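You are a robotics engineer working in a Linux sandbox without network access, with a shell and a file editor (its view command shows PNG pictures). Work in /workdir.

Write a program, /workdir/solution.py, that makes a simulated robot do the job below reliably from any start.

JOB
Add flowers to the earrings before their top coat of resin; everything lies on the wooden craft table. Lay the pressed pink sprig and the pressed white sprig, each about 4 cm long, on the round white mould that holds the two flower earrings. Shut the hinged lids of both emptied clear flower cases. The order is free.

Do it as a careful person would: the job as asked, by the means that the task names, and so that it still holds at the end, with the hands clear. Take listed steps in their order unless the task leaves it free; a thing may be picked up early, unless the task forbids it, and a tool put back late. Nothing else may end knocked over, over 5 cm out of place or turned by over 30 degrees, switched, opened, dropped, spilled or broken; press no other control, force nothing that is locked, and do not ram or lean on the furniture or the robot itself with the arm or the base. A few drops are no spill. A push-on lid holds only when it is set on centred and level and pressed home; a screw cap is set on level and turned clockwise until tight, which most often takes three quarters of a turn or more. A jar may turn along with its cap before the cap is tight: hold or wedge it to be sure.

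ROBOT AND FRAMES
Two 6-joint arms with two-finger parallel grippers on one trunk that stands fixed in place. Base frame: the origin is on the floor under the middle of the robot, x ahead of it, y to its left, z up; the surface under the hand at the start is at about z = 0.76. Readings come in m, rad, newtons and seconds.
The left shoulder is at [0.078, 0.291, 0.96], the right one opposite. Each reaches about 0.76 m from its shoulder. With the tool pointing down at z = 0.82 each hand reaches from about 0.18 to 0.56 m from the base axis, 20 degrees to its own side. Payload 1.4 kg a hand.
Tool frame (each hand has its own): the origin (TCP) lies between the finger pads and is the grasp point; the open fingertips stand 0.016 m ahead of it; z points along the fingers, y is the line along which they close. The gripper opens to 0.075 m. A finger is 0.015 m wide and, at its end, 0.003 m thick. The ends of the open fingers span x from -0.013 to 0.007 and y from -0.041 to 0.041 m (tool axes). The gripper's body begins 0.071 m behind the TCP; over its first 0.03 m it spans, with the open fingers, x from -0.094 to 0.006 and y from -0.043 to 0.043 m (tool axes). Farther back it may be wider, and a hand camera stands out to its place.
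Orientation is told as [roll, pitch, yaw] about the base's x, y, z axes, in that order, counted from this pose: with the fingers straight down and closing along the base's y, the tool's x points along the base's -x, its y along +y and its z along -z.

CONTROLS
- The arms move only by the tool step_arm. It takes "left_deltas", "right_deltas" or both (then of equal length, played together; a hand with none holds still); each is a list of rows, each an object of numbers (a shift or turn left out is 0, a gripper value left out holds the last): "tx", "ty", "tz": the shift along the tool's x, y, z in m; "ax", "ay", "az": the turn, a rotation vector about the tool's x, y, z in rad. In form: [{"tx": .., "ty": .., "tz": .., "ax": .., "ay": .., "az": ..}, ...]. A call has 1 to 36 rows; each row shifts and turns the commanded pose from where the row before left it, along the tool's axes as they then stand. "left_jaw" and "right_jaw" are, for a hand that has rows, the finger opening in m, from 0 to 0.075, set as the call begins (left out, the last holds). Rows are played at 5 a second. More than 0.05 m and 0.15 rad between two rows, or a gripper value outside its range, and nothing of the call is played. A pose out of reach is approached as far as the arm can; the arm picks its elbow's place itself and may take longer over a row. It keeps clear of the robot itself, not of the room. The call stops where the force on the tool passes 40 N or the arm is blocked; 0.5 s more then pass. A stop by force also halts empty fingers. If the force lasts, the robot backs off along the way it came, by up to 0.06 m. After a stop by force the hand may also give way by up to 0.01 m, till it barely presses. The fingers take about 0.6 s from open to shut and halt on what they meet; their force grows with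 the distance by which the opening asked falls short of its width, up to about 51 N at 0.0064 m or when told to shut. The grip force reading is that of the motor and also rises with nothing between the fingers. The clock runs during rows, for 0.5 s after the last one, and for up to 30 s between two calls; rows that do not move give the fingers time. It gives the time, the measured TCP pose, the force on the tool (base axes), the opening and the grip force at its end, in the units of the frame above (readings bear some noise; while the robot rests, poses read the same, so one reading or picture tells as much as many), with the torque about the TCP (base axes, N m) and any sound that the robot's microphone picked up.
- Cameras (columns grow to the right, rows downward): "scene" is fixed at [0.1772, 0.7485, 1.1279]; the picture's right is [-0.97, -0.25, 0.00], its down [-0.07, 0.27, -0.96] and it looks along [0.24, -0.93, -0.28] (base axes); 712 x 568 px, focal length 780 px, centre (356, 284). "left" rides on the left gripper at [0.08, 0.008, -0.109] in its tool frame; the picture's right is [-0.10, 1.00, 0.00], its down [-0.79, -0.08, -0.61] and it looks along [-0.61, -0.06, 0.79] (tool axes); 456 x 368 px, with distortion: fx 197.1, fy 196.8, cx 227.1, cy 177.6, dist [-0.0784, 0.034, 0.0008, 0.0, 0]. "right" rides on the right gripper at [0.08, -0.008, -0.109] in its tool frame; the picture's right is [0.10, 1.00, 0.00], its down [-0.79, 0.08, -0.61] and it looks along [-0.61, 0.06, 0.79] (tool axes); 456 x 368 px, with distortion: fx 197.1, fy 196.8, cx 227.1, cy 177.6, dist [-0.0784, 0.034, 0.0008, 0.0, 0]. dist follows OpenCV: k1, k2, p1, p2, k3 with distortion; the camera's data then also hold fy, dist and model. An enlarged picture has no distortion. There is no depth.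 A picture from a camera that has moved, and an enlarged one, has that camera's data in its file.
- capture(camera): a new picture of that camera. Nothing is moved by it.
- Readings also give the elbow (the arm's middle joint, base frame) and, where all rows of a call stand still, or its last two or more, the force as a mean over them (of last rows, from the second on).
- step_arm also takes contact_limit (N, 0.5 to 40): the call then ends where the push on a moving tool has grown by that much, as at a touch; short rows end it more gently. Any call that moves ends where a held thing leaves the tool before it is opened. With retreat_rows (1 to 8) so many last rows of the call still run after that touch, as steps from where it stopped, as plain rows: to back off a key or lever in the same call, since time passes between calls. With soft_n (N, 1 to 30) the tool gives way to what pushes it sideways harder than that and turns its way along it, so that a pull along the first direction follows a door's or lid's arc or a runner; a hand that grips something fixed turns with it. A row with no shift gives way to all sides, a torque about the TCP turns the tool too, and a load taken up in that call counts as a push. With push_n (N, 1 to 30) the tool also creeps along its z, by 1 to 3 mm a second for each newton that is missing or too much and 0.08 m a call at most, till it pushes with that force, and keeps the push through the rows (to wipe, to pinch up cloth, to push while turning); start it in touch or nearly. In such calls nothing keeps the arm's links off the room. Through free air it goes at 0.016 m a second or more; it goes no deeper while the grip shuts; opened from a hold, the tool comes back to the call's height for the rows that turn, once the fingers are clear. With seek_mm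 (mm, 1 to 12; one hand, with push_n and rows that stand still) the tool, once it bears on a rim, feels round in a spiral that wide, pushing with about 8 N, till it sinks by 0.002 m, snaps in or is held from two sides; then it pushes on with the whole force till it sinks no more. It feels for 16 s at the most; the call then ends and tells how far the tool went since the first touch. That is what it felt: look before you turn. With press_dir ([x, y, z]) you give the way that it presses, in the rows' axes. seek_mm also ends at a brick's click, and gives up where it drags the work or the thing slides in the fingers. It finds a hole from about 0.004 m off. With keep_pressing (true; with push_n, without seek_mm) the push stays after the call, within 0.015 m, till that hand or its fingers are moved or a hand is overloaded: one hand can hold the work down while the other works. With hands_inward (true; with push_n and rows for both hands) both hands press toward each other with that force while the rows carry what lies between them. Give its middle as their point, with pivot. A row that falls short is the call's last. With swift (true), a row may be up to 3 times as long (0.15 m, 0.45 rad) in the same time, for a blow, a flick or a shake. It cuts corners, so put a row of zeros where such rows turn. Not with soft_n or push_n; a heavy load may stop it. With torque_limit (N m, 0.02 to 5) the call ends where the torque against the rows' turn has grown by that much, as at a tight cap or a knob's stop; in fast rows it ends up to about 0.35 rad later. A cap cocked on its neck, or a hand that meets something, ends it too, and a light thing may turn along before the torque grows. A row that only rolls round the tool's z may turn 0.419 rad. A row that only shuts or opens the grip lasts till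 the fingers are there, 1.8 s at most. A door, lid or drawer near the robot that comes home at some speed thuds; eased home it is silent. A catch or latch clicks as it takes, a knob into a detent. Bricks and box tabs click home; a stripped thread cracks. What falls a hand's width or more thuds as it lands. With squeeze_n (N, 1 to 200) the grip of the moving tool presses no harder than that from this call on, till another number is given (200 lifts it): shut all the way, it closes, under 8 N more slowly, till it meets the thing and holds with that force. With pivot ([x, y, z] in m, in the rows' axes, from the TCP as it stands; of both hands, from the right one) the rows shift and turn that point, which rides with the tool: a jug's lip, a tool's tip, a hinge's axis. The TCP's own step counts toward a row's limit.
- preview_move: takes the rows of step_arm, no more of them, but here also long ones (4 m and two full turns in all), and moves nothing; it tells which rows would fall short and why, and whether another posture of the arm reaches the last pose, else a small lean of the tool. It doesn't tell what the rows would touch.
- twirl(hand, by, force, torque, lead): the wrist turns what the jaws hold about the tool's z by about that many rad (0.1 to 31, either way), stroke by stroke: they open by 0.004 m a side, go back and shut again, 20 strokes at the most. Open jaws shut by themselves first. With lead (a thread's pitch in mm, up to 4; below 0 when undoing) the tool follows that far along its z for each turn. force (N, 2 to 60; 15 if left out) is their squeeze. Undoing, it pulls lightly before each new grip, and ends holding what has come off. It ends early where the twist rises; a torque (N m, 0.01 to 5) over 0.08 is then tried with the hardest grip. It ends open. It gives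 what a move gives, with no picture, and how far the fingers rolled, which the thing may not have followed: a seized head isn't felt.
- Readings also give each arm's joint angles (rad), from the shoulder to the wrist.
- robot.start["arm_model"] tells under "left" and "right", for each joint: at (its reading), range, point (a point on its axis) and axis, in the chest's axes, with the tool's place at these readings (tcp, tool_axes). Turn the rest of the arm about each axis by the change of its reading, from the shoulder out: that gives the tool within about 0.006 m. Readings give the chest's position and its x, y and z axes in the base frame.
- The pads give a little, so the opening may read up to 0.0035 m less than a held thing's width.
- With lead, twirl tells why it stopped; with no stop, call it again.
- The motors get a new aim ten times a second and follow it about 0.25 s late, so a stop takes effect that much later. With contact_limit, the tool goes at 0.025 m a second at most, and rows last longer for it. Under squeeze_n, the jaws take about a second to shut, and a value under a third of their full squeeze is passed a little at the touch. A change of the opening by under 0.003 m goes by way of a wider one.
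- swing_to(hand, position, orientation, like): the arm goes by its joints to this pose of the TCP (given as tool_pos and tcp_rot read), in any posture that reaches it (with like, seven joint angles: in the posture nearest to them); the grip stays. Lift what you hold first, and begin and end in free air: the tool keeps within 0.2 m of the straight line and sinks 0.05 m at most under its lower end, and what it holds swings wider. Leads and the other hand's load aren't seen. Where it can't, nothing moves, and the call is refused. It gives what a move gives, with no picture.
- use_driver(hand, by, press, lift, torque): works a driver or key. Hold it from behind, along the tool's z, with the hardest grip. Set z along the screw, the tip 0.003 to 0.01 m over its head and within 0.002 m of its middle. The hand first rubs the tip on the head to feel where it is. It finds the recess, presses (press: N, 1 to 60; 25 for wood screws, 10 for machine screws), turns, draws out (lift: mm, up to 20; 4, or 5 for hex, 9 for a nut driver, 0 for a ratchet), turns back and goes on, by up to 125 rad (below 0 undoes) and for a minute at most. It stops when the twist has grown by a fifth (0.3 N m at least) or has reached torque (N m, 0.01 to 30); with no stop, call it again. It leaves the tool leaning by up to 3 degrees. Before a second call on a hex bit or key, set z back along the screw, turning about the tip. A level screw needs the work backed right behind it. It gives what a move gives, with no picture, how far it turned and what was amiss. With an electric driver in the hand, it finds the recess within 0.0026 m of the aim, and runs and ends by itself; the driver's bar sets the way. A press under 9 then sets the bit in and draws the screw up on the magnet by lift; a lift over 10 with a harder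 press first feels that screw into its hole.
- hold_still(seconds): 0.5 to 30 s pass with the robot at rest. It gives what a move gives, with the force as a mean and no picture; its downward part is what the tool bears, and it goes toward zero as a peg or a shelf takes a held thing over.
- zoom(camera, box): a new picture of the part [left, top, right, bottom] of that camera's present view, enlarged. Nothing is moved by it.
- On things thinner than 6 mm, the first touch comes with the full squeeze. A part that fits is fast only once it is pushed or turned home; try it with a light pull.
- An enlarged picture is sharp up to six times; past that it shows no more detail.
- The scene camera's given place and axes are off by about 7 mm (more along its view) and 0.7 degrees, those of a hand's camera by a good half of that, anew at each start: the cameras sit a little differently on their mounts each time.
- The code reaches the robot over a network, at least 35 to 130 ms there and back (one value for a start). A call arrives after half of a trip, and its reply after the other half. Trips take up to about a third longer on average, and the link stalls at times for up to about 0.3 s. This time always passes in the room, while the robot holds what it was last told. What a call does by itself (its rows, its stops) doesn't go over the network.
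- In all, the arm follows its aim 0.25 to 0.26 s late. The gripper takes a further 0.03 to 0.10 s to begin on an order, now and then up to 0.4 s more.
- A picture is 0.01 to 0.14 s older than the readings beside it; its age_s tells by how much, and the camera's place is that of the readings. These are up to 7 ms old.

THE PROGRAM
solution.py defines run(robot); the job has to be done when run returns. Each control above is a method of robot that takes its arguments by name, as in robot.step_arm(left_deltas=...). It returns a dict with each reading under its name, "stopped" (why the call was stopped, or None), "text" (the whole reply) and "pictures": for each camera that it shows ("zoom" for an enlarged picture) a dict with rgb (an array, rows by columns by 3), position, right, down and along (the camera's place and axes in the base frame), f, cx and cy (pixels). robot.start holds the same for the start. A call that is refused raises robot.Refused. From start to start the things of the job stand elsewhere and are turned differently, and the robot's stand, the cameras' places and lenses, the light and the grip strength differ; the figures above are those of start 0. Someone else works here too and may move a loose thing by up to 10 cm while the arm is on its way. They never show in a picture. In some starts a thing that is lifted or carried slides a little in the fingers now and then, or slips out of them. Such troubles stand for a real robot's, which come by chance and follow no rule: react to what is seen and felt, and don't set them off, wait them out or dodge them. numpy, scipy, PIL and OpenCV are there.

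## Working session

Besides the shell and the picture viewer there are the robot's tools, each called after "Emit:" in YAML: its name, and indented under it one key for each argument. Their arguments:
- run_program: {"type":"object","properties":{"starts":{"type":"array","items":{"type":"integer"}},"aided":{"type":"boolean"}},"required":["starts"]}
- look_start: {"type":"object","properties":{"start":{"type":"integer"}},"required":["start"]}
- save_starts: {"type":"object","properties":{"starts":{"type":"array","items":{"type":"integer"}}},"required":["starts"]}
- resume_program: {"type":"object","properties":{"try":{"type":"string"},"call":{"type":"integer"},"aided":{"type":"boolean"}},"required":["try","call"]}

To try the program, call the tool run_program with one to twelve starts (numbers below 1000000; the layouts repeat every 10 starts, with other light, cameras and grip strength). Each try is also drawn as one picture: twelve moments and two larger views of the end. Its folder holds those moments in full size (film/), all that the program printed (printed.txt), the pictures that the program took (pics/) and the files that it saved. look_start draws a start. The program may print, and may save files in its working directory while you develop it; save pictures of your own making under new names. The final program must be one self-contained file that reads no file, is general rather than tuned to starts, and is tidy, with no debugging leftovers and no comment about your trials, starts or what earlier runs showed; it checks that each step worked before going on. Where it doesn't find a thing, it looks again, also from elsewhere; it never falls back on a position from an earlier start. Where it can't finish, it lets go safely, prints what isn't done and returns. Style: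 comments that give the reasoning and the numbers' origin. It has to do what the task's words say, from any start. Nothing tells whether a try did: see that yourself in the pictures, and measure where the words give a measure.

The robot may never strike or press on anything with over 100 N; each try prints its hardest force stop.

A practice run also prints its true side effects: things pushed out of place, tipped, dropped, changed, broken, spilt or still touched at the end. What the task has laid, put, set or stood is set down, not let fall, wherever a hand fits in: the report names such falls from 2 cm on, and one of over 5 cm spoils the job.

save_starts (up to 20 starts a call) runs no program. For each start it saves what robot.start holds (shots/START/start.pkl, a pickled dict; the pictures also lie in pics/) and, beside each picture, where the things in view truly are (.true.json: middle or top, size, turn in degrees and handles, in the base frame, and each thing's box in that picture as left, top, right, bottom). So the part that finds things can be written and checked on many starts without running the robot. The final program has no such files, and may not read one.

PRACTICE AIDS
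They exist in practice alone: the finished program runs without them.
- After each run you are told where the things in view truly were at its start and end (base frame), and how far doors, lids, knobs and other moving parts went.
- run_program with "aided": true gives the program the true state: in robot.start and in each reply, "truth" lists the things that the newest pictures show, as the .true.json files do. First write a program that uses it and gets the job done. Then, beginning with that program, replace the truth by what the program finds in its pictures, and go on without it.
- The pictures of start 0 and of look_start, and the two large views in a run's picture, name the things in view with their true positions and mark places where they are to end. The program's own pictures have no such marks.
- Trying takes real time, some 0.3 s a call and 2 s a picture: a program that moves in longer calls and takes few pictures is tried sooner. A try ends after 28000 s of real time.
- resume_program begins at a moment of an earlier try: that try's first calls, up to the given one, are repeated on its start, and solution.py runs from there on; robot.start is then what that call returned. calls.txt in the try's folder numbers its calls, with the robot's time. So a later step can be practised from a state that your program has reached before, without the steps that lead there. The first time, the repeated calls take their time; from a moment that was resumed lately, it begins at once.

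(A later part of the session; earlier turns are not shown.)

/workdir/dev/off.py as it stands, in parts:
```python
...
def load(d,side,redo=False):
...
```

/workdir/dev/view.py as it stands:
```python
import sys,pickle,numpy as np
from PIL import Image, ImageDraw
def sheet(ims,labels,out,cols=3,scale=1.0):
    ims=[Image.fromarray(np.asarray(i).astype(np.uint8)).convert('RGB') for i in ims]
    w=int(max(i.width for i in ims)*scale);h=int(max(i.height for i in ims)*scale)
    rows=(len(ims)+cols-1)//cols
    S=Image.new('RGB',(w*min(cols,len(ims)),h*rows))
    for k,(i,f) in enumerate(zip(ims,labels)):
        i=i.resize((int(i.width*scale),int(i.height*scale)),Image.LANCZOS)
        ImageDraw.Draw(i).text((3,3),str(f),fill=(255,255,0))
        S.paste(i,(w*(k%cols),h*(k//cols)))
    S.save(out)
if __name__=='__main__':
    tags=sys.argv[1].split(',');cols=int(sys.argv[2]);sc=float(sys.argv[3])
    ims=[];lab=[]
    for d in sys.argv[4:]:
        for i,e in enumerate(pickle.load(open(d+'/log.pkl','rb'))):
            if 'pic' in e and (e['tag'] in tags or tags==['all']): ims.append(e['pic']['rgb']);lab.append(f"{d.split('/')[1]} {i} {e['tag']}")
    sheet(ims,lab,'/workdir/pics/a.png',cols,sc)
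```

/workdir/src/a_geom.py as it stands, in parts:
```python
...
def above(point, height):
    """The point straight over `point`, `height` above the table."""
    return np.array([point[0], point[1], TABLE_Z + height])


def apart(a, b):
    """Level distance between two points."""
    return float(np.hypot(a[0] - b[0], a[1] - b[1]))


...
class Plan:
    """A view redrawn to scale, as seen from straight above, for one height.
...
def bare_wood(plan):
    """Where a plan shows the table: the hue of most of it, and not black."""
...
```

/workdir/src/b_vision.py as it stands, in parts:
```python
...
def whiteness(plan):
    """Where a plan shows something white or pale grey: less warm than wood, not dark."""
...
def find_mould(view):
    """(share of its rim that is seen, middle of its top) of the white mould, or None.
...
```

```bash
cd /workdir && cat dev/e3.py dev/devlog.py dev/vi.py dev/off.py dev/t8.py
```

```text
def survey(arm,poses,ntips):
    views=[];tips=[]
    for i,(x,y,h,yaw) in enumerate(poses):
        arm.move(above((x,y),h),tool_axes_for(yaw));views.append(arm.look())
        if i in ntips: tips.append(arm.look([140,100,316,220]))
    tips[0].rgb=np.max([t.rgb for t in tips],0)
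    note(calibrate(arm.chain,views,tips[0]))
    return views
def run(robot):
    R=Arm(robot,'right');L=Arm(robot,'left')
    L.move(above((0.29,0.26),0.185),tool_axes_for(0))
    V=survey(R,[(0.29,-0.12,0.185,0),(0.34,-0.22,0.09,1.3),(0.29,-0.34,0.185,0),(0.34,-0.28,0.09,-1.3),(0.46,-0.30,0.17,0),(0.42,-0.13,0.17,0)],(0,1,2))
    P=[whole_plan(v,0.001) for v in V]
    mould=find_mould(V[4])[1]
    for k,col in enumerate(('pink','white')):
        c=distinct(sum([head_candidates(p,col) for p in P],[]),lambda x:x,0.015)[0][1]
        R.move(above(c,0.08),tool_axes_for(R.outward(c)),jaw=0.04)
        s=find_sprig(R.look_at(c,0.05),c,col,0.02)
        o=R.outward(c);yaw=o+wrap(2*(s.stem-o))/2;ax=tool_axes_for(yaw)
        R.move(above(s.head,0.04),ax)
        s=find_sprig(R.look_at(s.head,0.045),s.head,col,0.02)
        R.move(above(s.head,0.010),ax,pace=0.01)
        s=find_sprig(R.look_at(s.head,0.04),s.head,col,0.02)
        for h in (0.002,-0.002,-0.005,-0.008):
            R.move(above(s.head,h),ax,pace=0.004)
        find_sprig(R.look_at(s.head,0.04),s.head,col,0.02);scenezoom(robot,s.head,0.04)
        R.wait(8,jaw=0.0,squeeze_n=(10,20)[k])
        R.look_at(s.head,0.04);scenezoom(robot,s.head,0.04)
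        R.move(above(s.head,0.04),ax,pace=0.01)
        R.look_at(R.pose()[0],0.04);scenezoom(robot,R.pose()[0],0.04)
        t=mould+[0,0.016*(2*k-1),0];ax=tool_axes_for(0,0.0 if t[0]<0.52 else 0.15,0)
        R.move(t+0.03*UP,ax);R.move(t+0.003*UP,ax,pace=0.006);R.move(t-0.003*UP,ax,pace=0.004)
        R.look_at(R.pose()[0],0.05)
        R.wait(4,jaw=0.026);R.move(t+0.06*UP,ax,pace=0.015);R.look_at(mould,0.055);scenezoom(robot,mould,0.05)
    R.move(above((0.29,-0.3),0.185),tool_axes_for(0))
    V=survey(L,[(0.29,0.22,0.185,0),(0.32,0.16,0.10,1.0),(0.29,0.06,0.185,0),(0.32,0.10,0.10,-1.3),(0.42,0.10,0.17,0),(0.45,0.22,0.17,0)],(0,1,2))
    C=distinct(sum([case_candidates(v) for v in V[-2:]],[]),lambda c:c.middle,0.03)
    C=[c for s,c in C if c.middle[0]<0.65][:2]
    for k,g in enumerate(C):
        L.move(above(g.middle-[0.02,0,0],0.13),tool_axes_for(0,0.1,0),jaw=0.075)
        c=fit_case(L.look_at(g.middle+[0.015,0,0.03],0.075),g)
        if k==0: ax=tool_axes_for(c.yaw-np.pi/2);off=-c.back*0.039;jaw=0.075
        else: ax=tool_axes_for(c.yaw,0.15 if c.middle[0]<0.475 else 0.35,c.yaw);off=0*UP;jaw=0.03
        p=c.on_lid(c.lid,0.05)+0.022*c.back+off
        L.move(p+0.05*UP,ax,jaw=jaw);L.move(p,ax,pace=0.012);scenezoom(robot,c.hinge+0.02*UP,0.07)
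        for a in (100,85,65,45,25,10,3):
            L.move(c.on_lid(np.radians(a),0.05)+off,ax,pace=0.008);scenezoom(robot,c.hinge+0.02*UP,0.07)
        for d in (0.002,0.006,0.012):
            L.move(c.on_lid(0,0.05)+off-d*UP,ax,pace=0.004);scenezoom(robot,c.hinge+0.02*UP,0.07)
        L.move(c.on_lid(0,0.05)+off+0.09*UP,ax)
        fit_case(L.look_at(c.middle,0.07),c)
        L.move(above(c.middle-[0.02,0,0],0.11),tool_axes_for(0,0.1,0),jaw=0.075)
        fit_case(L.look_at(c.middle,0.06),c);scenezoom(robot,c.hinge+0.02*UP,0.07)
import pickle, inspect, atexit
LOG=[];OUT=[]
np.set_printoptions(precision=4,suppress=True,linewidth=200)
def note(*a): OUT.append(' '.join(str(x) for x in a))
def _who():
    for f in inspect.stack(0)[2:]:
        if f.function not in('play','follow','move','wait','look','look_at','travel','<lambda>','<listcomp>'): return f.function
def log_move(arm):
    r=arm.reply;h=arm.side
    extra={k:v for k,v in r.items() if not k.startswith(('left_','right_','chest','right joints','left joints')) and k not in('text','truth','pictures','time_s','stopped')}
    p,R=read_pose(r,h)
    note('  mv',_who(),h[0],r['time_s'],'tip',(arm.pose()[0]-[0,0,TABLE_Z]).round(4),'lag',((p-arm.order[0])*1000).round(1),np.degrees(turn_vector(R@arm.order[1].T)).round(1),'F',r.get(h+'_mean force',r[h+'_force']),'w',r[h+'_width'],r[h+'_grasp_force'],r['stopped'] or '',extra or '')
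def log_picture(arm,pic):
    LOG.append(dict(tag=_who(),cam=arm.side,pic=pic,errors=arm.chain.errors.copy(),r={k:v for k,v in arm.reply.items() if k!='pictures'}))
    note('  pic',len(LOG)-1,LOG[-1]['tag'])
def scenezoom(robot,P,half=0.05,tag='scene'):
    v=View(robot.start['pictures']['scene']);u,w=v.project(np.array(P));h=v.focal[0]*half/np.linalg.norm(P-v.place)
    u=np.clip(u,h*1.25,712-h*1.25);w=np.clip(w,h,568-h)
    r=robot.zoom(camera='scene',box=[int(x) for x in (u-h*1.25,w-h,u+h*1.25,w+h)])
    LOG.append(dict(tag=tag,cam='scene',pic=r['pictures']['zoom'],r={}))
    note('  scene',len(LOG)-1,[(t['name'][:5]+t['name'][-4:],t['centre'],t.get('now',t.get('yaw')),t.get('tilt')) for t in r.get('truth',[]) if ('sprig' in t['name'] or 'case' in t['name']) and apart(t['centre'],P)<0.07])
_run=run
def run(robot):
    LOG.append(dict(tag='start',r=robot.start))
    try: _run(robot)
    finally:
        pickle.dump(LOG,open('log.pkl','wb')); open('out.txt','w').write('\n'.join(OUT)+'\n')
import sys,pickle
sys.path.insert(0,'dev')
from view import sheet
import cv2
ims=[];lab=[]
for a in sys.argv[3:]:
    if a.startswith('runs'): L=pickle.load(open(a+'/log.pkl','rb'));d=a;continue
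    r=[int(x) for x in a.split('-')]
    for i in range(r[0],r[-1]+1):
        ims.append(cv2.resize(L[i]['pic']['rgb'],(456,370),interpolation=cv2.INTER_AREA));lab.append(f"{d[5:]} {i} {L[i]['tag']}")
sheet(ims,lab,'pics/a.png',int(sys.argv[1]),float(sys.argv[2]))
import sys,pickle,glob,time,os
sys.path.insert(0,'/workdir/dev')
from view import sheet
def note(*a): print(*a)
for f in sorted(glob.glob('/workdir/src/[ab]_*.py')): exec(compile(open(f).read(),f,'exec'))
np.set_printoptions(precision=4,suppress=True,linewidth=200)
def truth_of(L):
    T={}
    for e in L:
        for t in (e.get('truth') or e['r'].get('truth') or []): T[(t['name'],tuple(t['centre']))]=t
    return list(T.values())
def load(d,side,redo=False):
    L=pickle.load(open(d+'/log.pkl','rb'));ch=Chain(L[0]['r'],side)
    V=[(e['tag'],HandView(e['pic'],e['r'],side).settle(ch)) for e in L if e.get('cam')==side]
    fn=f'{d}/cal_{side}.npy'
    if redo or not os.path.exists(fn):
        t=time.time();ok=calibrate(ch,[v for t_,v in V if t_=='ba'],[v for t_,v in V if t_=='tips'][0]);np.save(fn,ch.errors);print(d,side,ok,round(time.time()-t,1))
    ch.errors=np.load(fn)
    for t,v in V:v.settle(ch)
    return ch,V,truth_of(L)
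exec(open('dev/off.py').read())
_n=note
for d in sorted(glob.glob('runs/004_*')):
    note=lambda *a:None
    ch,V,T=load(d,'right');print(d,[(t['centre'][:2]) for t in T if t['name'] in('pressed sprig','round silicone mould','pink flower case')])
    t0=time.time()
    P=[whole_plan(v,0.001) for t,v in V if t=='ba']
    for col in ('pink','white'):
        c=distinct(sum([head_candidates(p,col) for p in P],[]),lambda x:x,0.015)
        print(' ',col,[(round(float(s),2),p[:2].round(3).tolist()) for s,p in c[:3]])
    M=[find_mould(v) for t,v in V if t=='ba'];print('  mould',[(round(float(m[0]),2),m[1][:2].round(3).tolist()) for m in M if m],round(time.time()-t0,1))
    ch,V,T=load(d,'left');t0=time.time()
    c=distinct(sum([case_candidates(v) for t,v in V if t=='ba'][-2:],[]),lambda c:c.middle,0.03)
    print('  cases',[(round(float(s),2),p.middle[:2].round(3).tolist(),round(np.degrees(p.yaw))) for s,p in c[:4]],round(time.time()-t0,1))
    note=_n
    for s,g in c[:2]:
        v=min([v for t,v in V if t=='case'],key=lambda v:abs(v.place[1]-g.middle[1]));fit_case(v,g)
```

View /workdir/start0/pics/000_scene.png

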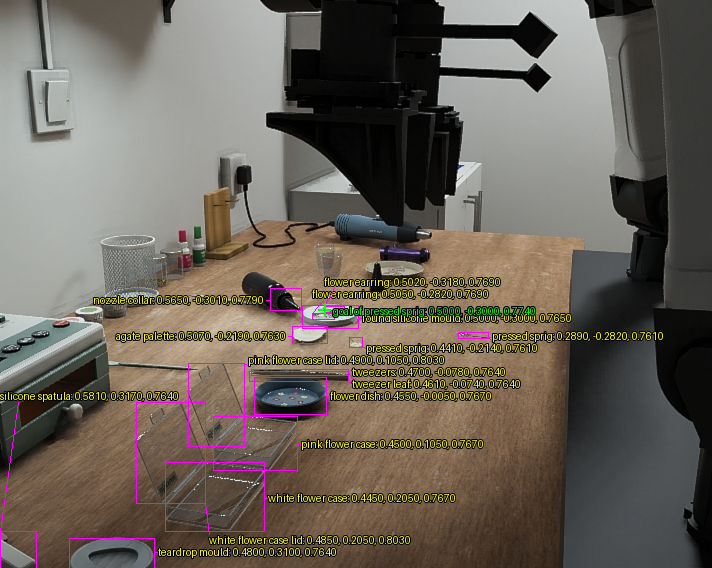

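```bash
cd /workdir && cat runs/005_start0/out.txt | cut -c1-230 | sed -n 20,110p; python3 dev/vi.py 4 0.8 runs/005_start0 12-21 31-32; cat shots/0/pics/000_right.true.json | head -c 1500; ls runs/005_start0
```

```text
  pic 10 run
sprig pink [ 0.3144 -0.2851  0.761 ] 0.48 174 0.148
  mv run r 22.0 tip [ 0.3161 -0.2858  0.0435] lag [ 1.5 -0.6  3.3] [-0.4 -0.6  0.3] F [0.6, 0.8, 1.8] w 0.0401 0.0  
  pic 11 run
sprig pink [ 0.3143 -0.2851  0.761 ] 0.531 174 0.187
  mv run r 23.3 tip [ 0.316  -0.286   0.0128] lag [ 1.5 -0.8  2.7] [-0.3 -0.6  0.1] F [2.7, 1.1, 0.8] w 0.0401 0.0  
  pic 12 run
sprig pink [ 0.314 -0.285  0.761] 0.541 174 0.18
  mv run r 24.4 tip [ 0.3168 -0.2853  0.0047] lag [ 2.6 -0.1  2.5] [-0.2 -0.6  0.1] F [-0.8, 1.3, 3.2] w 0.0401 0.1  
  mv run r 25.2 tip [ 0.3157 -0.2849  0.0011] lag [1.6 0.3 3. ] [-0.2 -0.4  0.2] F [-1.3, -0.9, 2.1] w 0.0401 0.0  
  mv run r 26.0 tip [ 0.3164 -0.2856 -0.0002] lag [ 2.3 -0.4  4.7] [-0.3 -0.5  0.1] F [-0.5, 1.2, 4.3] w 0.0401 0.1  
  mv run r 26.8 tip [ 0.3164 -0.2857 -0.0003] lag [ 2.3 -0.5  7.6] [-0.3 -0.5  0.1] F [-1.3, 1.0, 8.6] w 0.0401 0.1  
  pic 13 run
sprig pink [ 0.314 -0.285  0.761] 0.332 174 0.186
  scene 14 [('pressprig', [0.289, -0.282, 0.761], -4.0, 0)]
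  mv run r 31.2 tip [ 0.317  -0.2863 -0.0001] lag [ 3.  -1.1  7.7] [-0.3 -0.4  0.2] F [-1.03, 0.32, 7.26] w 0.016 14.4  
  pic 15 run
  scene 16 [('pressprig', [0.289, -0.283, 0.761], -4.0, 0)]
  mv run r 33.1 tip [ 0.31   -0.2864  0.0367] lag [-3.7 -1.2 -3.1] [-0.4  0.9  0.2] F [-0.4, -0.7, -2.2] w 0.016 14.0  
  pic 17 run
  scene 18 [('pressprig', [0.283, -0.283, 0.797], -4.0, 1)]
  mv run r 35.3 tip [ 0.5173 -0.3153  0.047 ] lag [1.2 1.4 5.9] [-0.  -0.6 -0.2] F [-6.0, 0.2, 0.8] w 0.0161 8.5  
  mv run r 36.9 tip [ 0.5194 -0.3153  0.0215] lag [3.2 1.4 7.3] [-0.  -0.7 -0.2] F [0.1, -0.2, 1.7] w 0.0161 8.8  
  mv run r 37.9 tip [ 0.5189 -0.3158  0.015 ] lag [2.7 0.9 6.8] [-0.  -0.6 -0.2] F [-0.7, 0.9, 1.3] w 0.0161 8.7  
  pic 19 run
  mv run r 39.6 tip [ 0.5176 -0.3157  0.012 ] lag [1.4 1.  3.8] [-0.2 -0.5 -0.2] F [2.92, 0.18, 1.06] w 0.0263 0.1  
  mv run r 41.2 tip [ 0.5127 -0.3148  0.0621] lag [-3.1  1.9 -8.7] [-0.1  1.  -0.2] F [7.9, 0.4, -2.2] w 0.0263 0.0  
  pic 20 run
  scene 21 [('pressprig', [0.491, -0.313, 0.772], 2.0, 3)]
  mv run r 43.5 tip [ 0.445  -0.2053  0.0755] lag [-0.6 -1.4 -4.4] [-0.   0.7 -0. ] F [7.7, 1.6, -0.2] w 0.0402 0.1  
  pic 22 run
sprig white [ 0.4474 -0.2033  0.761 ] 0.216 299 0.138
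  mv run r 46.5 tip [ 0.4455 -0.2021  0.0371] lag [-1.6  1.2 -2.8] [-0.1  0.8  0.4] F [8.6, 1.3, -1.4] w 0.0402 0.1  
  pic 23 run
sprig white [ 0.4479 -0.2046  0.761 ] 0.211 299 0.134
  mv run r 47.8 tip [ 0.4497 -0.2031  0.0161] lag [1.7 1.4 5.9] [-0.  -0.5  0.3] F [-1.1, 0.0, 0.8] w 0.0402 0.1  
  pic 24 run
sprig white [ 0.4473 -0.205   0.761 ] 0.194 302 0.148
  mv run r 49.1 tip [ 0.4491 -0.2031  0.0079] lag [1.6 1.9 5.8] [ 0.  -0.6  0.2] F [0.0, 0.8, 3.0] w 0.0402 0.1  
  mv run r 49.9 tip [ 0.449  -0.2034  0.0041] lag [1.5 1.6 6. ] [-0.  -0.5  0.2] F [0.3, 0.3, 1.4] w 0.0402 0.1  
  mv run r 50.7 tip [ 0.449  -0.2034  0.0012] lag [1.5 1.6 6.1] [ 0.  -0.6  0.2] F [1.1, -0.4, 2.1] w 0.0402 0.1  
  mv run r 51.5 tip [ 0.4494 -0.2033  0.0003] lag [2.  1.7 8.2] [ 0.  -0.6  0.2] F [-3.6, -0.1, 4.2] w 0.0402 0.6  
  pic 25 run
sprig white [ 0.4473 -0.2041  0.761 ] 0.197 300 0.12
  scene 26 [('pressprig', [0.441, -0.214, 0.761], 122.0, 0)]
  mv run r 55.7 tip [ 0.4467 -0.2043  0.0003] lag [-0.6  0.8  8.3] [-0.1 -0.1  0.2] F [-0.01, 0.08, 3.68] w 0.0 33.2  
  pic 27 run
  scene 28 [('pressprig', [0.468, -0.263, 0.761], 31.0, 180)]
  mv run r 57.5 tip [ 0.4426 -0.2051  0.0336] lag [-4.5 -0.1 -6.2] [-0.2  0.9  0.2] F [-1.6, 0.1, -3.9] w 0.0 32.6  
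  pic 29 run
  scene 30 [('pressprig', [0.468, -0.263, 0.761], 31.0, 180)]
  mv run r 59.9 tip [ 0.5149 -0.2826  0.0461] lag [-1.3  2.1  4.9] [-0.2 -0.6  0. ] F [-9.5, 0.0, -0.4] w 0.0 32.4  
  mv run r 61.5 tip [ 0.5177 -0.2834  0.0222] lag [1.4 1.3 8. ] [-0.2 -0.9 -0.1] F [0.3, 0.8, 1.4] w 0.0 32.9  
  mv run r 62.5 tip [ 0.5179 -0.2835  0.0159] lag [1.6 1.2 7.7] [-0.2 -0.8 -0.1] F [-0.4, 0.3, 2.1] w 0.0 32.6  
  pic 31 run
  mv run r 64.2 tip [ 0.5156 -0.2832  0.0132] lag [-0.5  1.5  5.1] [-0.2 -0.2 -0.1] F [-5.5, -0.02, 1.09] w 0.026 0.0  
  mv run r 65.8 tip [ 0.5114 -0.2833  0.0634] lag [-4.4  1.4 -7.5] [-0.2  1.1 -0.1] F [0.3, 0.6, -2.0] w 0.026 0.1  
  pic 32 run
  scene 33 [('pressprig', [0.491, -0.313, 0.772], 2.0, 3), ('pressprig', [0.468, -0.263, 0.761], 31.0, 180)]
  mv run r 68.4 tip [ 0.2931 -0.2993  0.1854] lag [2.9 0.8 0.2] [-0.2 -0.4 -0.2] F [3.3, -0.2, 1.0] w 0.026 0.1  
  mv survey l 69.4 tip [0.288  0.2216 0.1842] lag [-2.   1.6 -0.9] [-0.1  0.2  0. ] F [-4.5, 2.0, -2.2] w 0.0751 0.0  
  pic 34 survey
  pic 35 survey
  mv survey l 71.8 tip [0.3209 0.1597 0.1032] lag [ 0.8 -0.3  3.1] [-0.2 -0.2 -0.3] F [-0.7, 1.1, 1.7] w 0.0751 0.1  
  pic 36 survey
  pic 37 survey
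  mv survey l 74.2 tip [0.2896 0.0604 0.1856] lag [-0.5  0.4  0.5] [-0.2 -0.2  0.6] F [-3.5, 4.1, -2.4] w 0.0751 0.0  
  pic 38 survey
  pic 39 survey
  mv survey l 77.0 tip [0.321  0.1005 0.1014] lag [0.9 0.5 1.3] [ 0.1 -0.2  0.5] F [-0.2, 2.2, 0.8] w 0.0751 0.0  
  pic 40 survey
  mv survey l 79.7 tip [0.4191 0.1001 0.1726] lag [-1.   0.2  2.5] [-0.3 -0.4 -0.6] F [-7.0, 3.6, -1.0] w 0.0751 0.0  
  pic 41 survey
  mv survey l 81.4 tip [0.4489 0.2196 0.1653] lag [-0.8 -0.5 -4.8] [0.4 0.9 0.1] F [8.4, -2.1, 2.3] w 0.0751 0.1  
  pic 42 survey
calib 15 [-0.5  0.3 -0.3  0.8 -0.1  0.7  1.5 -0.5  0.   1.2  0.8 -0.4] [-0.1  0.5 -0.3 -0.4] 0.43 0.52
True
  mv run l 88.4 tip [0.4312 0.2106 0.1273] lag [ 1.   0.9 -2.8] [ 0.3  0.2 -0.1] F [6.4, -1.7, 1.3] w 0.0751 0.1  
  pic 43 run
case [0.4479 0.2108 0.76  ] [0.98 0.97 0.99 0.97 0.97 0.97 0.96 0.99] [(0.94, np.float64(0.4), 109), (0.5, np.float64(-179.6), 4)]
  mv run l 91.6 tip [0.4776 0.2114 0.1154] lag [0.3 0.5 3.1] [-0.3 -0.4  0.4] F [-6.0, 2.1, -1.0] w 0.0751 0.0  
  mv run l 93.2 tip [0.4781 0.2102 0.0683] lag [ 0.8 -0.7  5.9] [-0.4 -0.5  0.3] F [-1.9, 0.9, 1.9] w 0.0751 0.0  
  scene 44 [('white lid', [0.485, 0.205, 0.803], 110.0, None), ('whitecase', [0.445, 0.205, 0.767], -90.0, 0)]
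  mv run l 94.7 tip [0.4475 0.2119 0.0599] lag [ 0.1  1.1 -4.4] [-0.1  0.7 -0.2] F [4.4, -1.3, -0.8] w 0.0751 0.1  
  scene 45 [('white lid', [0.477, 0.205, 0.805], 97.5, None), ('whitecase', [0.443, 0.205, 0.767], -90.0, 0)]
  mv run l 95.8 tip [0.4346 0.212  0.061 ] lag [ 0.2  1.3 -3.8] [-0.1  0.7 -0.2] F [5.0, -1.9, 0.1] w 0.0751 0.1  
  scene 46 [('white lid', [0.469, 0.205, 0.805], 85.6, None), ('whitecase', [0.442, 0.205, 0.767], -90.0, 0)]
  mv run l 97.1 tip [0.4171 0.2117 0.0565] lag [-0.5  1.2 -3.8] [-0.1  0.6 -0.2] F [4.1, -0.9, -1.0] w 0.0751 0.1  
  scene 47 [('white lid', [0.457, 0.205, 0.803], 64.3, None), ('whitecase', [0.441, 0.205, 0.767], -90.0, 0)]
  mv run l 98.4 tip [0.4025 0.2114 0.0476] lag [-0.8  0.9 -2.8] [-0.   0.6 -0.2] F [4.0, -1.1, -0.8] w 0.0751 0.1  
  scene 48 [('white lid', [0.448, 0.205, 0.796], 43.4, None), ('whitecase', [0.44, 0.205, 0.767], -90.0, 0)]
{"time_s": 0.0, "things": [{"name": "pressed sprig", "centre": [0.289, -0.282, 0.761], "size": [0.043, 0.017, 0.002], "yaw": -4.0, "tilt": 0, "foot_top_z": [0.76, 0.762], "box": [117, 48, 129, 80]}, {"name": "round silicone mould", "centre": [0.5, -0.3, 0.765], "size": [0.08, 0.081, 0.011], "yaw": -90.0, "tilt": 0, "foot_top_z": [0.76, 0.771], "box": [116, 155, 155, 186]}, {"name": "pressed sprig", "centre": [0.441, -0.214, 0.761], "size": [0.043, 0.017, 0.002], "yaw": 122.0, "tilt": 0, "foot_top_z": [0.76, 0.762], "box": [165, 144, 183, 155]}, {"name": "pink flower case lid", "centre": [0.49, 0.105, 0.803], "handles": [[0.502, 0.105, 0.834]], "moves": "turns", "axis": [0.0, 1.0, 0.0], "pivot": [0.48, 0.105, 0.775], "now": 110.0, "shut_open": [0.0, 125.0], "box": [303, 178, 342, 207]}, {"name": "white flower case lid", "centre": [0.485, 0.205, 0.803], "handles": [[0.497, 0.205, 0.834]],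 "moves": "turns", "axis": [0.0, 1.0, 0.0], "pivot": [0.475, 0.205, 0.775], "now": 110.0, "shut_open": [0.0, 125.0], "box": [346, 179, 385, 208]}, {"name": "tweezers", "centre": [0.47, -0.078, 0.764], "size": [0.12, 0.005, 0.009], "yaw": 7.0, "tilt": 0, "foot_top_z": [0.76, 0.769], "box": [237, 142, 240, 188]}, {"name": "tweezer leaf", "centre": [0.461, -0.074, 0.764], "moves": "turns", "axis": [0.01, 0.0, -1.0], "pivot": [0.425, -0.08, 0.764], "now": -0.0, "shut_open": [0.0, 5.0]}, {"name": "flower dish", "centre": [0.455, -0.005, 0.767], "size": [0.08, 0.08, 0.014], "yaw": -90.0, "tilt": 0, "calls.txt
film
film.png
log.pkl
out.txt
pics
printed.txt
solution.py
```

View /workdir/pics/a.png

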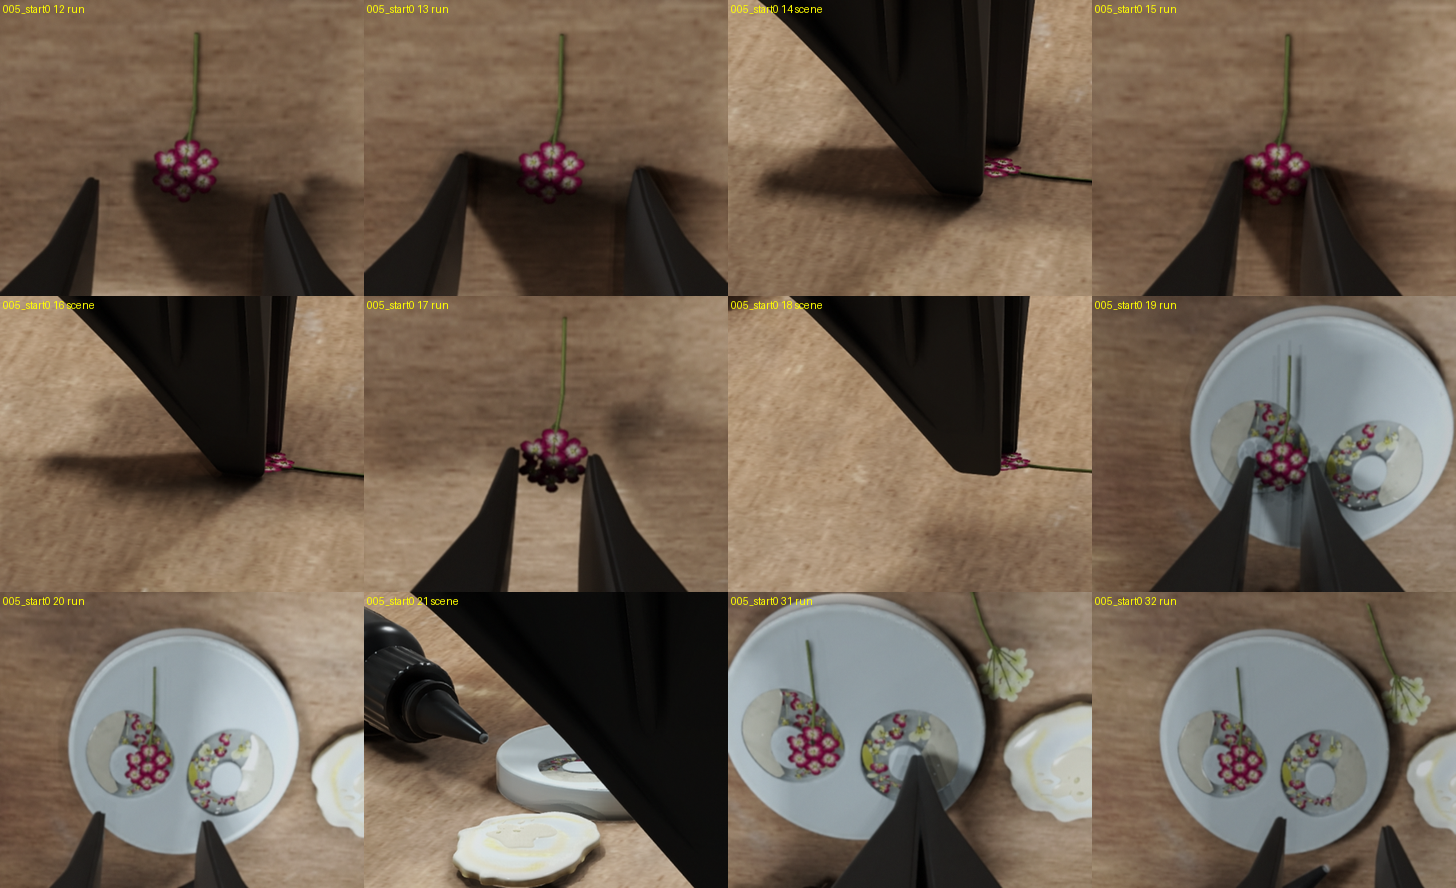

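```bash
cd /workdir && cat > dev/t9.py <<'E'
exec(open('dev/off.py').read())
note=lambda *a:None
ims=[];lab=[]
for d in sorted(glob.glob('runs/004_*'))[:6]:
    ch,V,T=load(d,'right')
    v=[v for t,v in V if t=='ba'][4]
    m=[t for t in T if t['name']=='round silicone mould'][0]['centre']
    p=Plan(v,above(np.array(m)+[0,-0.12,0],0.005),0.22,0.001)
    ims+=[p.rgb[100:340],(np.dstack([whiteness(p),bare_wood(p),p.seen*0.3])*255).astype(np.uint8)[100:340]];lab+=[d,'']
sheet(ims,lab,'pics/a.png',4,0.85)
E
python3 dev/t9.py; python3 - <<'E'
import json,glob
for s in range(10):
    T={}
    for f in glob.glob(f'/workdir/shots/{s}/pics/*.true.json')+glob.glob(f'/workdir/shots/{s+10}/pics/*.true.json'):
        for t in json.load(open(f))['things']: T[(t['name'],tuple(t['centre']))]=t
    print(s,[(t['name'][:7],t['centre'][:2],t['yaw'],t['size'][:2]) for t in T.values() if t['name'] in('pressed sprig',)],[t['centre'][:2] for t in T.values() if t['name']=='round silicone mould'])
import pickle
S=pickle.load(open('/workdir/shots/0/start.pkl','rb'));print(S['arm_model']['right']['range'])
E
```

```text
0 [('pressed', [0.289, -0.282], -4.0, [0.043, 0.017]), ('pressed', [0.441, -0.214], 122.0, [0.043, 0.017])] [[0.5, -0.3]]
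1 [('pressed', [0.222, -0.086], -98.0, [0.043, 0.017]), ('pressed', [0.383, -0.168], 21.0, [0.043, 0.017])] [[0.5, -0.25]]
2 [('pressed', [0.317, -0.283], -140.0, [0.043, 0.017]), ('pressed', [0.361, -0.273], 5.0, [0.043, 0.017])] [[0.5, -0.3]]
3 [('pressed', [0.384, -0.294], 103.0, [0.043, 0.017]), ('pressed', [0.271, -0.189], 137.0, [0.043, 0.017])] [[0.5, -0.35]]
4 [('pressed', [0.43, -0.211], -176.0, [0.043, 0.017]), ('pressed', [0.224, -0.187], -177.0, [0.043, 0.017])] [[0.5, -0.3]]
5 [('pressed', [0.415, -0.008], -43.0, [0.043, 0.017]), ('pressed', [0.468, -0.242], -81.0, [0.043, 0.017])] [[0.55, -0.25]]
6 [('pressed', [0.297, -0.184], 72.0, [0.043, 0.017]), ('pressed', [0.378, -0.285], -101.0, [0.043, 0.017])] [[0.55, -0.3]]
7 [('pressed', [0.426, -0.19], -159.0, [0.043, 0.017]), ('pressed', [0.288, -0.402], -85.0, [0.043, 0.017])] [[0.5, -0.3]]
8 [('pressed', [0.305, -0.152], 121.0, [0.043, 0.017]), ('pressed', [0.374, -0.135], 152.0, [0.043, 0.017])] [[0.5, -0.3]]
9 [('pressed', [0.401, -0.273], 150.0, [0.043, 0.017]), ('pressed', [0.254, -0.178], -1.0, [0.043, 0.017])] [[0.55, -0.25]]
[[-2.58309, 3.01942], [-1.53589, 2.05949], [0.0, 0.0], [0.03491, 3.05433], [-1.53589, 1.53589], [0.03491, 3.10669], [-2.05949, 2.05949]]
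```

View /workdir/pics/a.png

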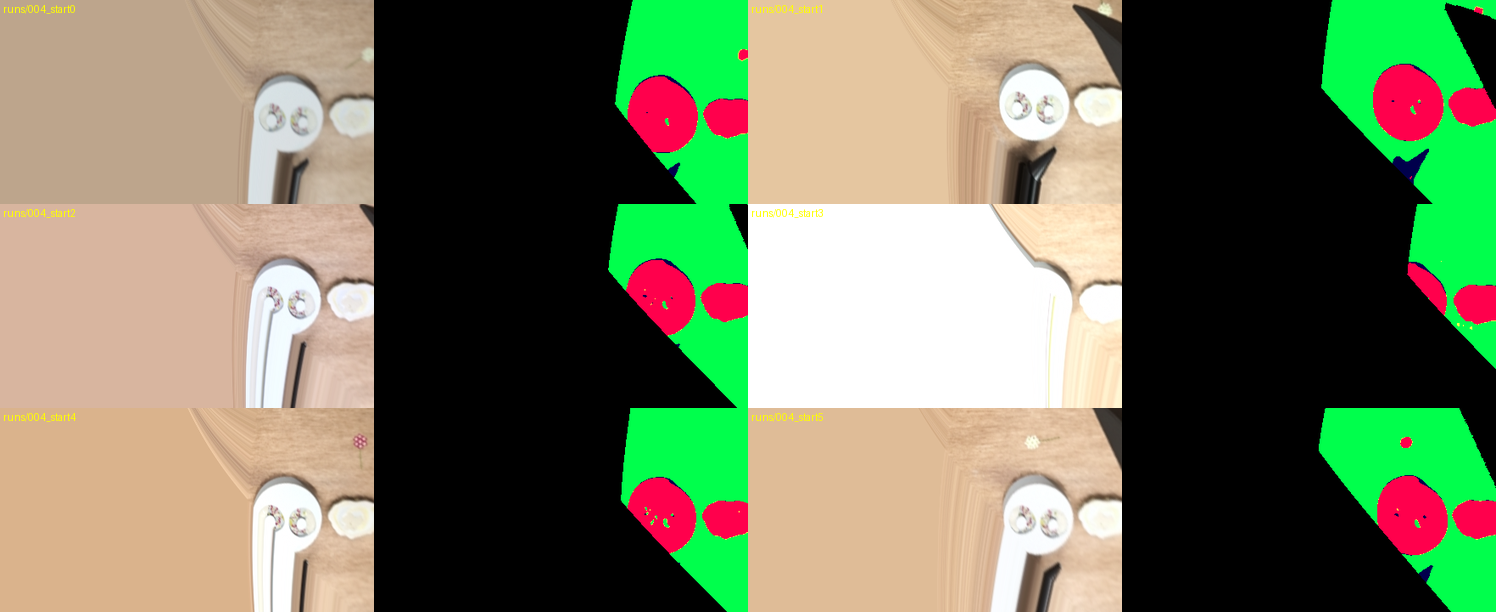

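```bash
cd /workdir && cat > dev/t9.py <<'E'
exec(open('dev/off.py').read())
note=lambda *a:None
ims=[];lab=[]
for d in sorted(glob.glob('runs/004_*')):
    ch,V,T=load(d,'right')
    m=[t for t in T if t['name']=='round silicone mould'][0]['centre']
    got=set()
    for i,v in enumerate([v for t,v in V if t=='ba']):
        f=find_mould(v)
        if f is None: continue
        k=apart(f[1],m)<0.03
        if k in got: continue
        got.add(k)
        p=Plan(v,above(f[1],0.005),0.07,0.0007)
        ims+=[p.rgb,(np.dstack([whiteness(p),bare_wood(p),p.seen*0.3])*255).astype(np.uint8)];lab+=[f'{d[9:]} {i} {k}',f'{f[0]:.2f}']
sheet(ims,lab,'pics/a.png',8,0.9)
E
python3 dev/t9.py
```

```text
(no output)
```

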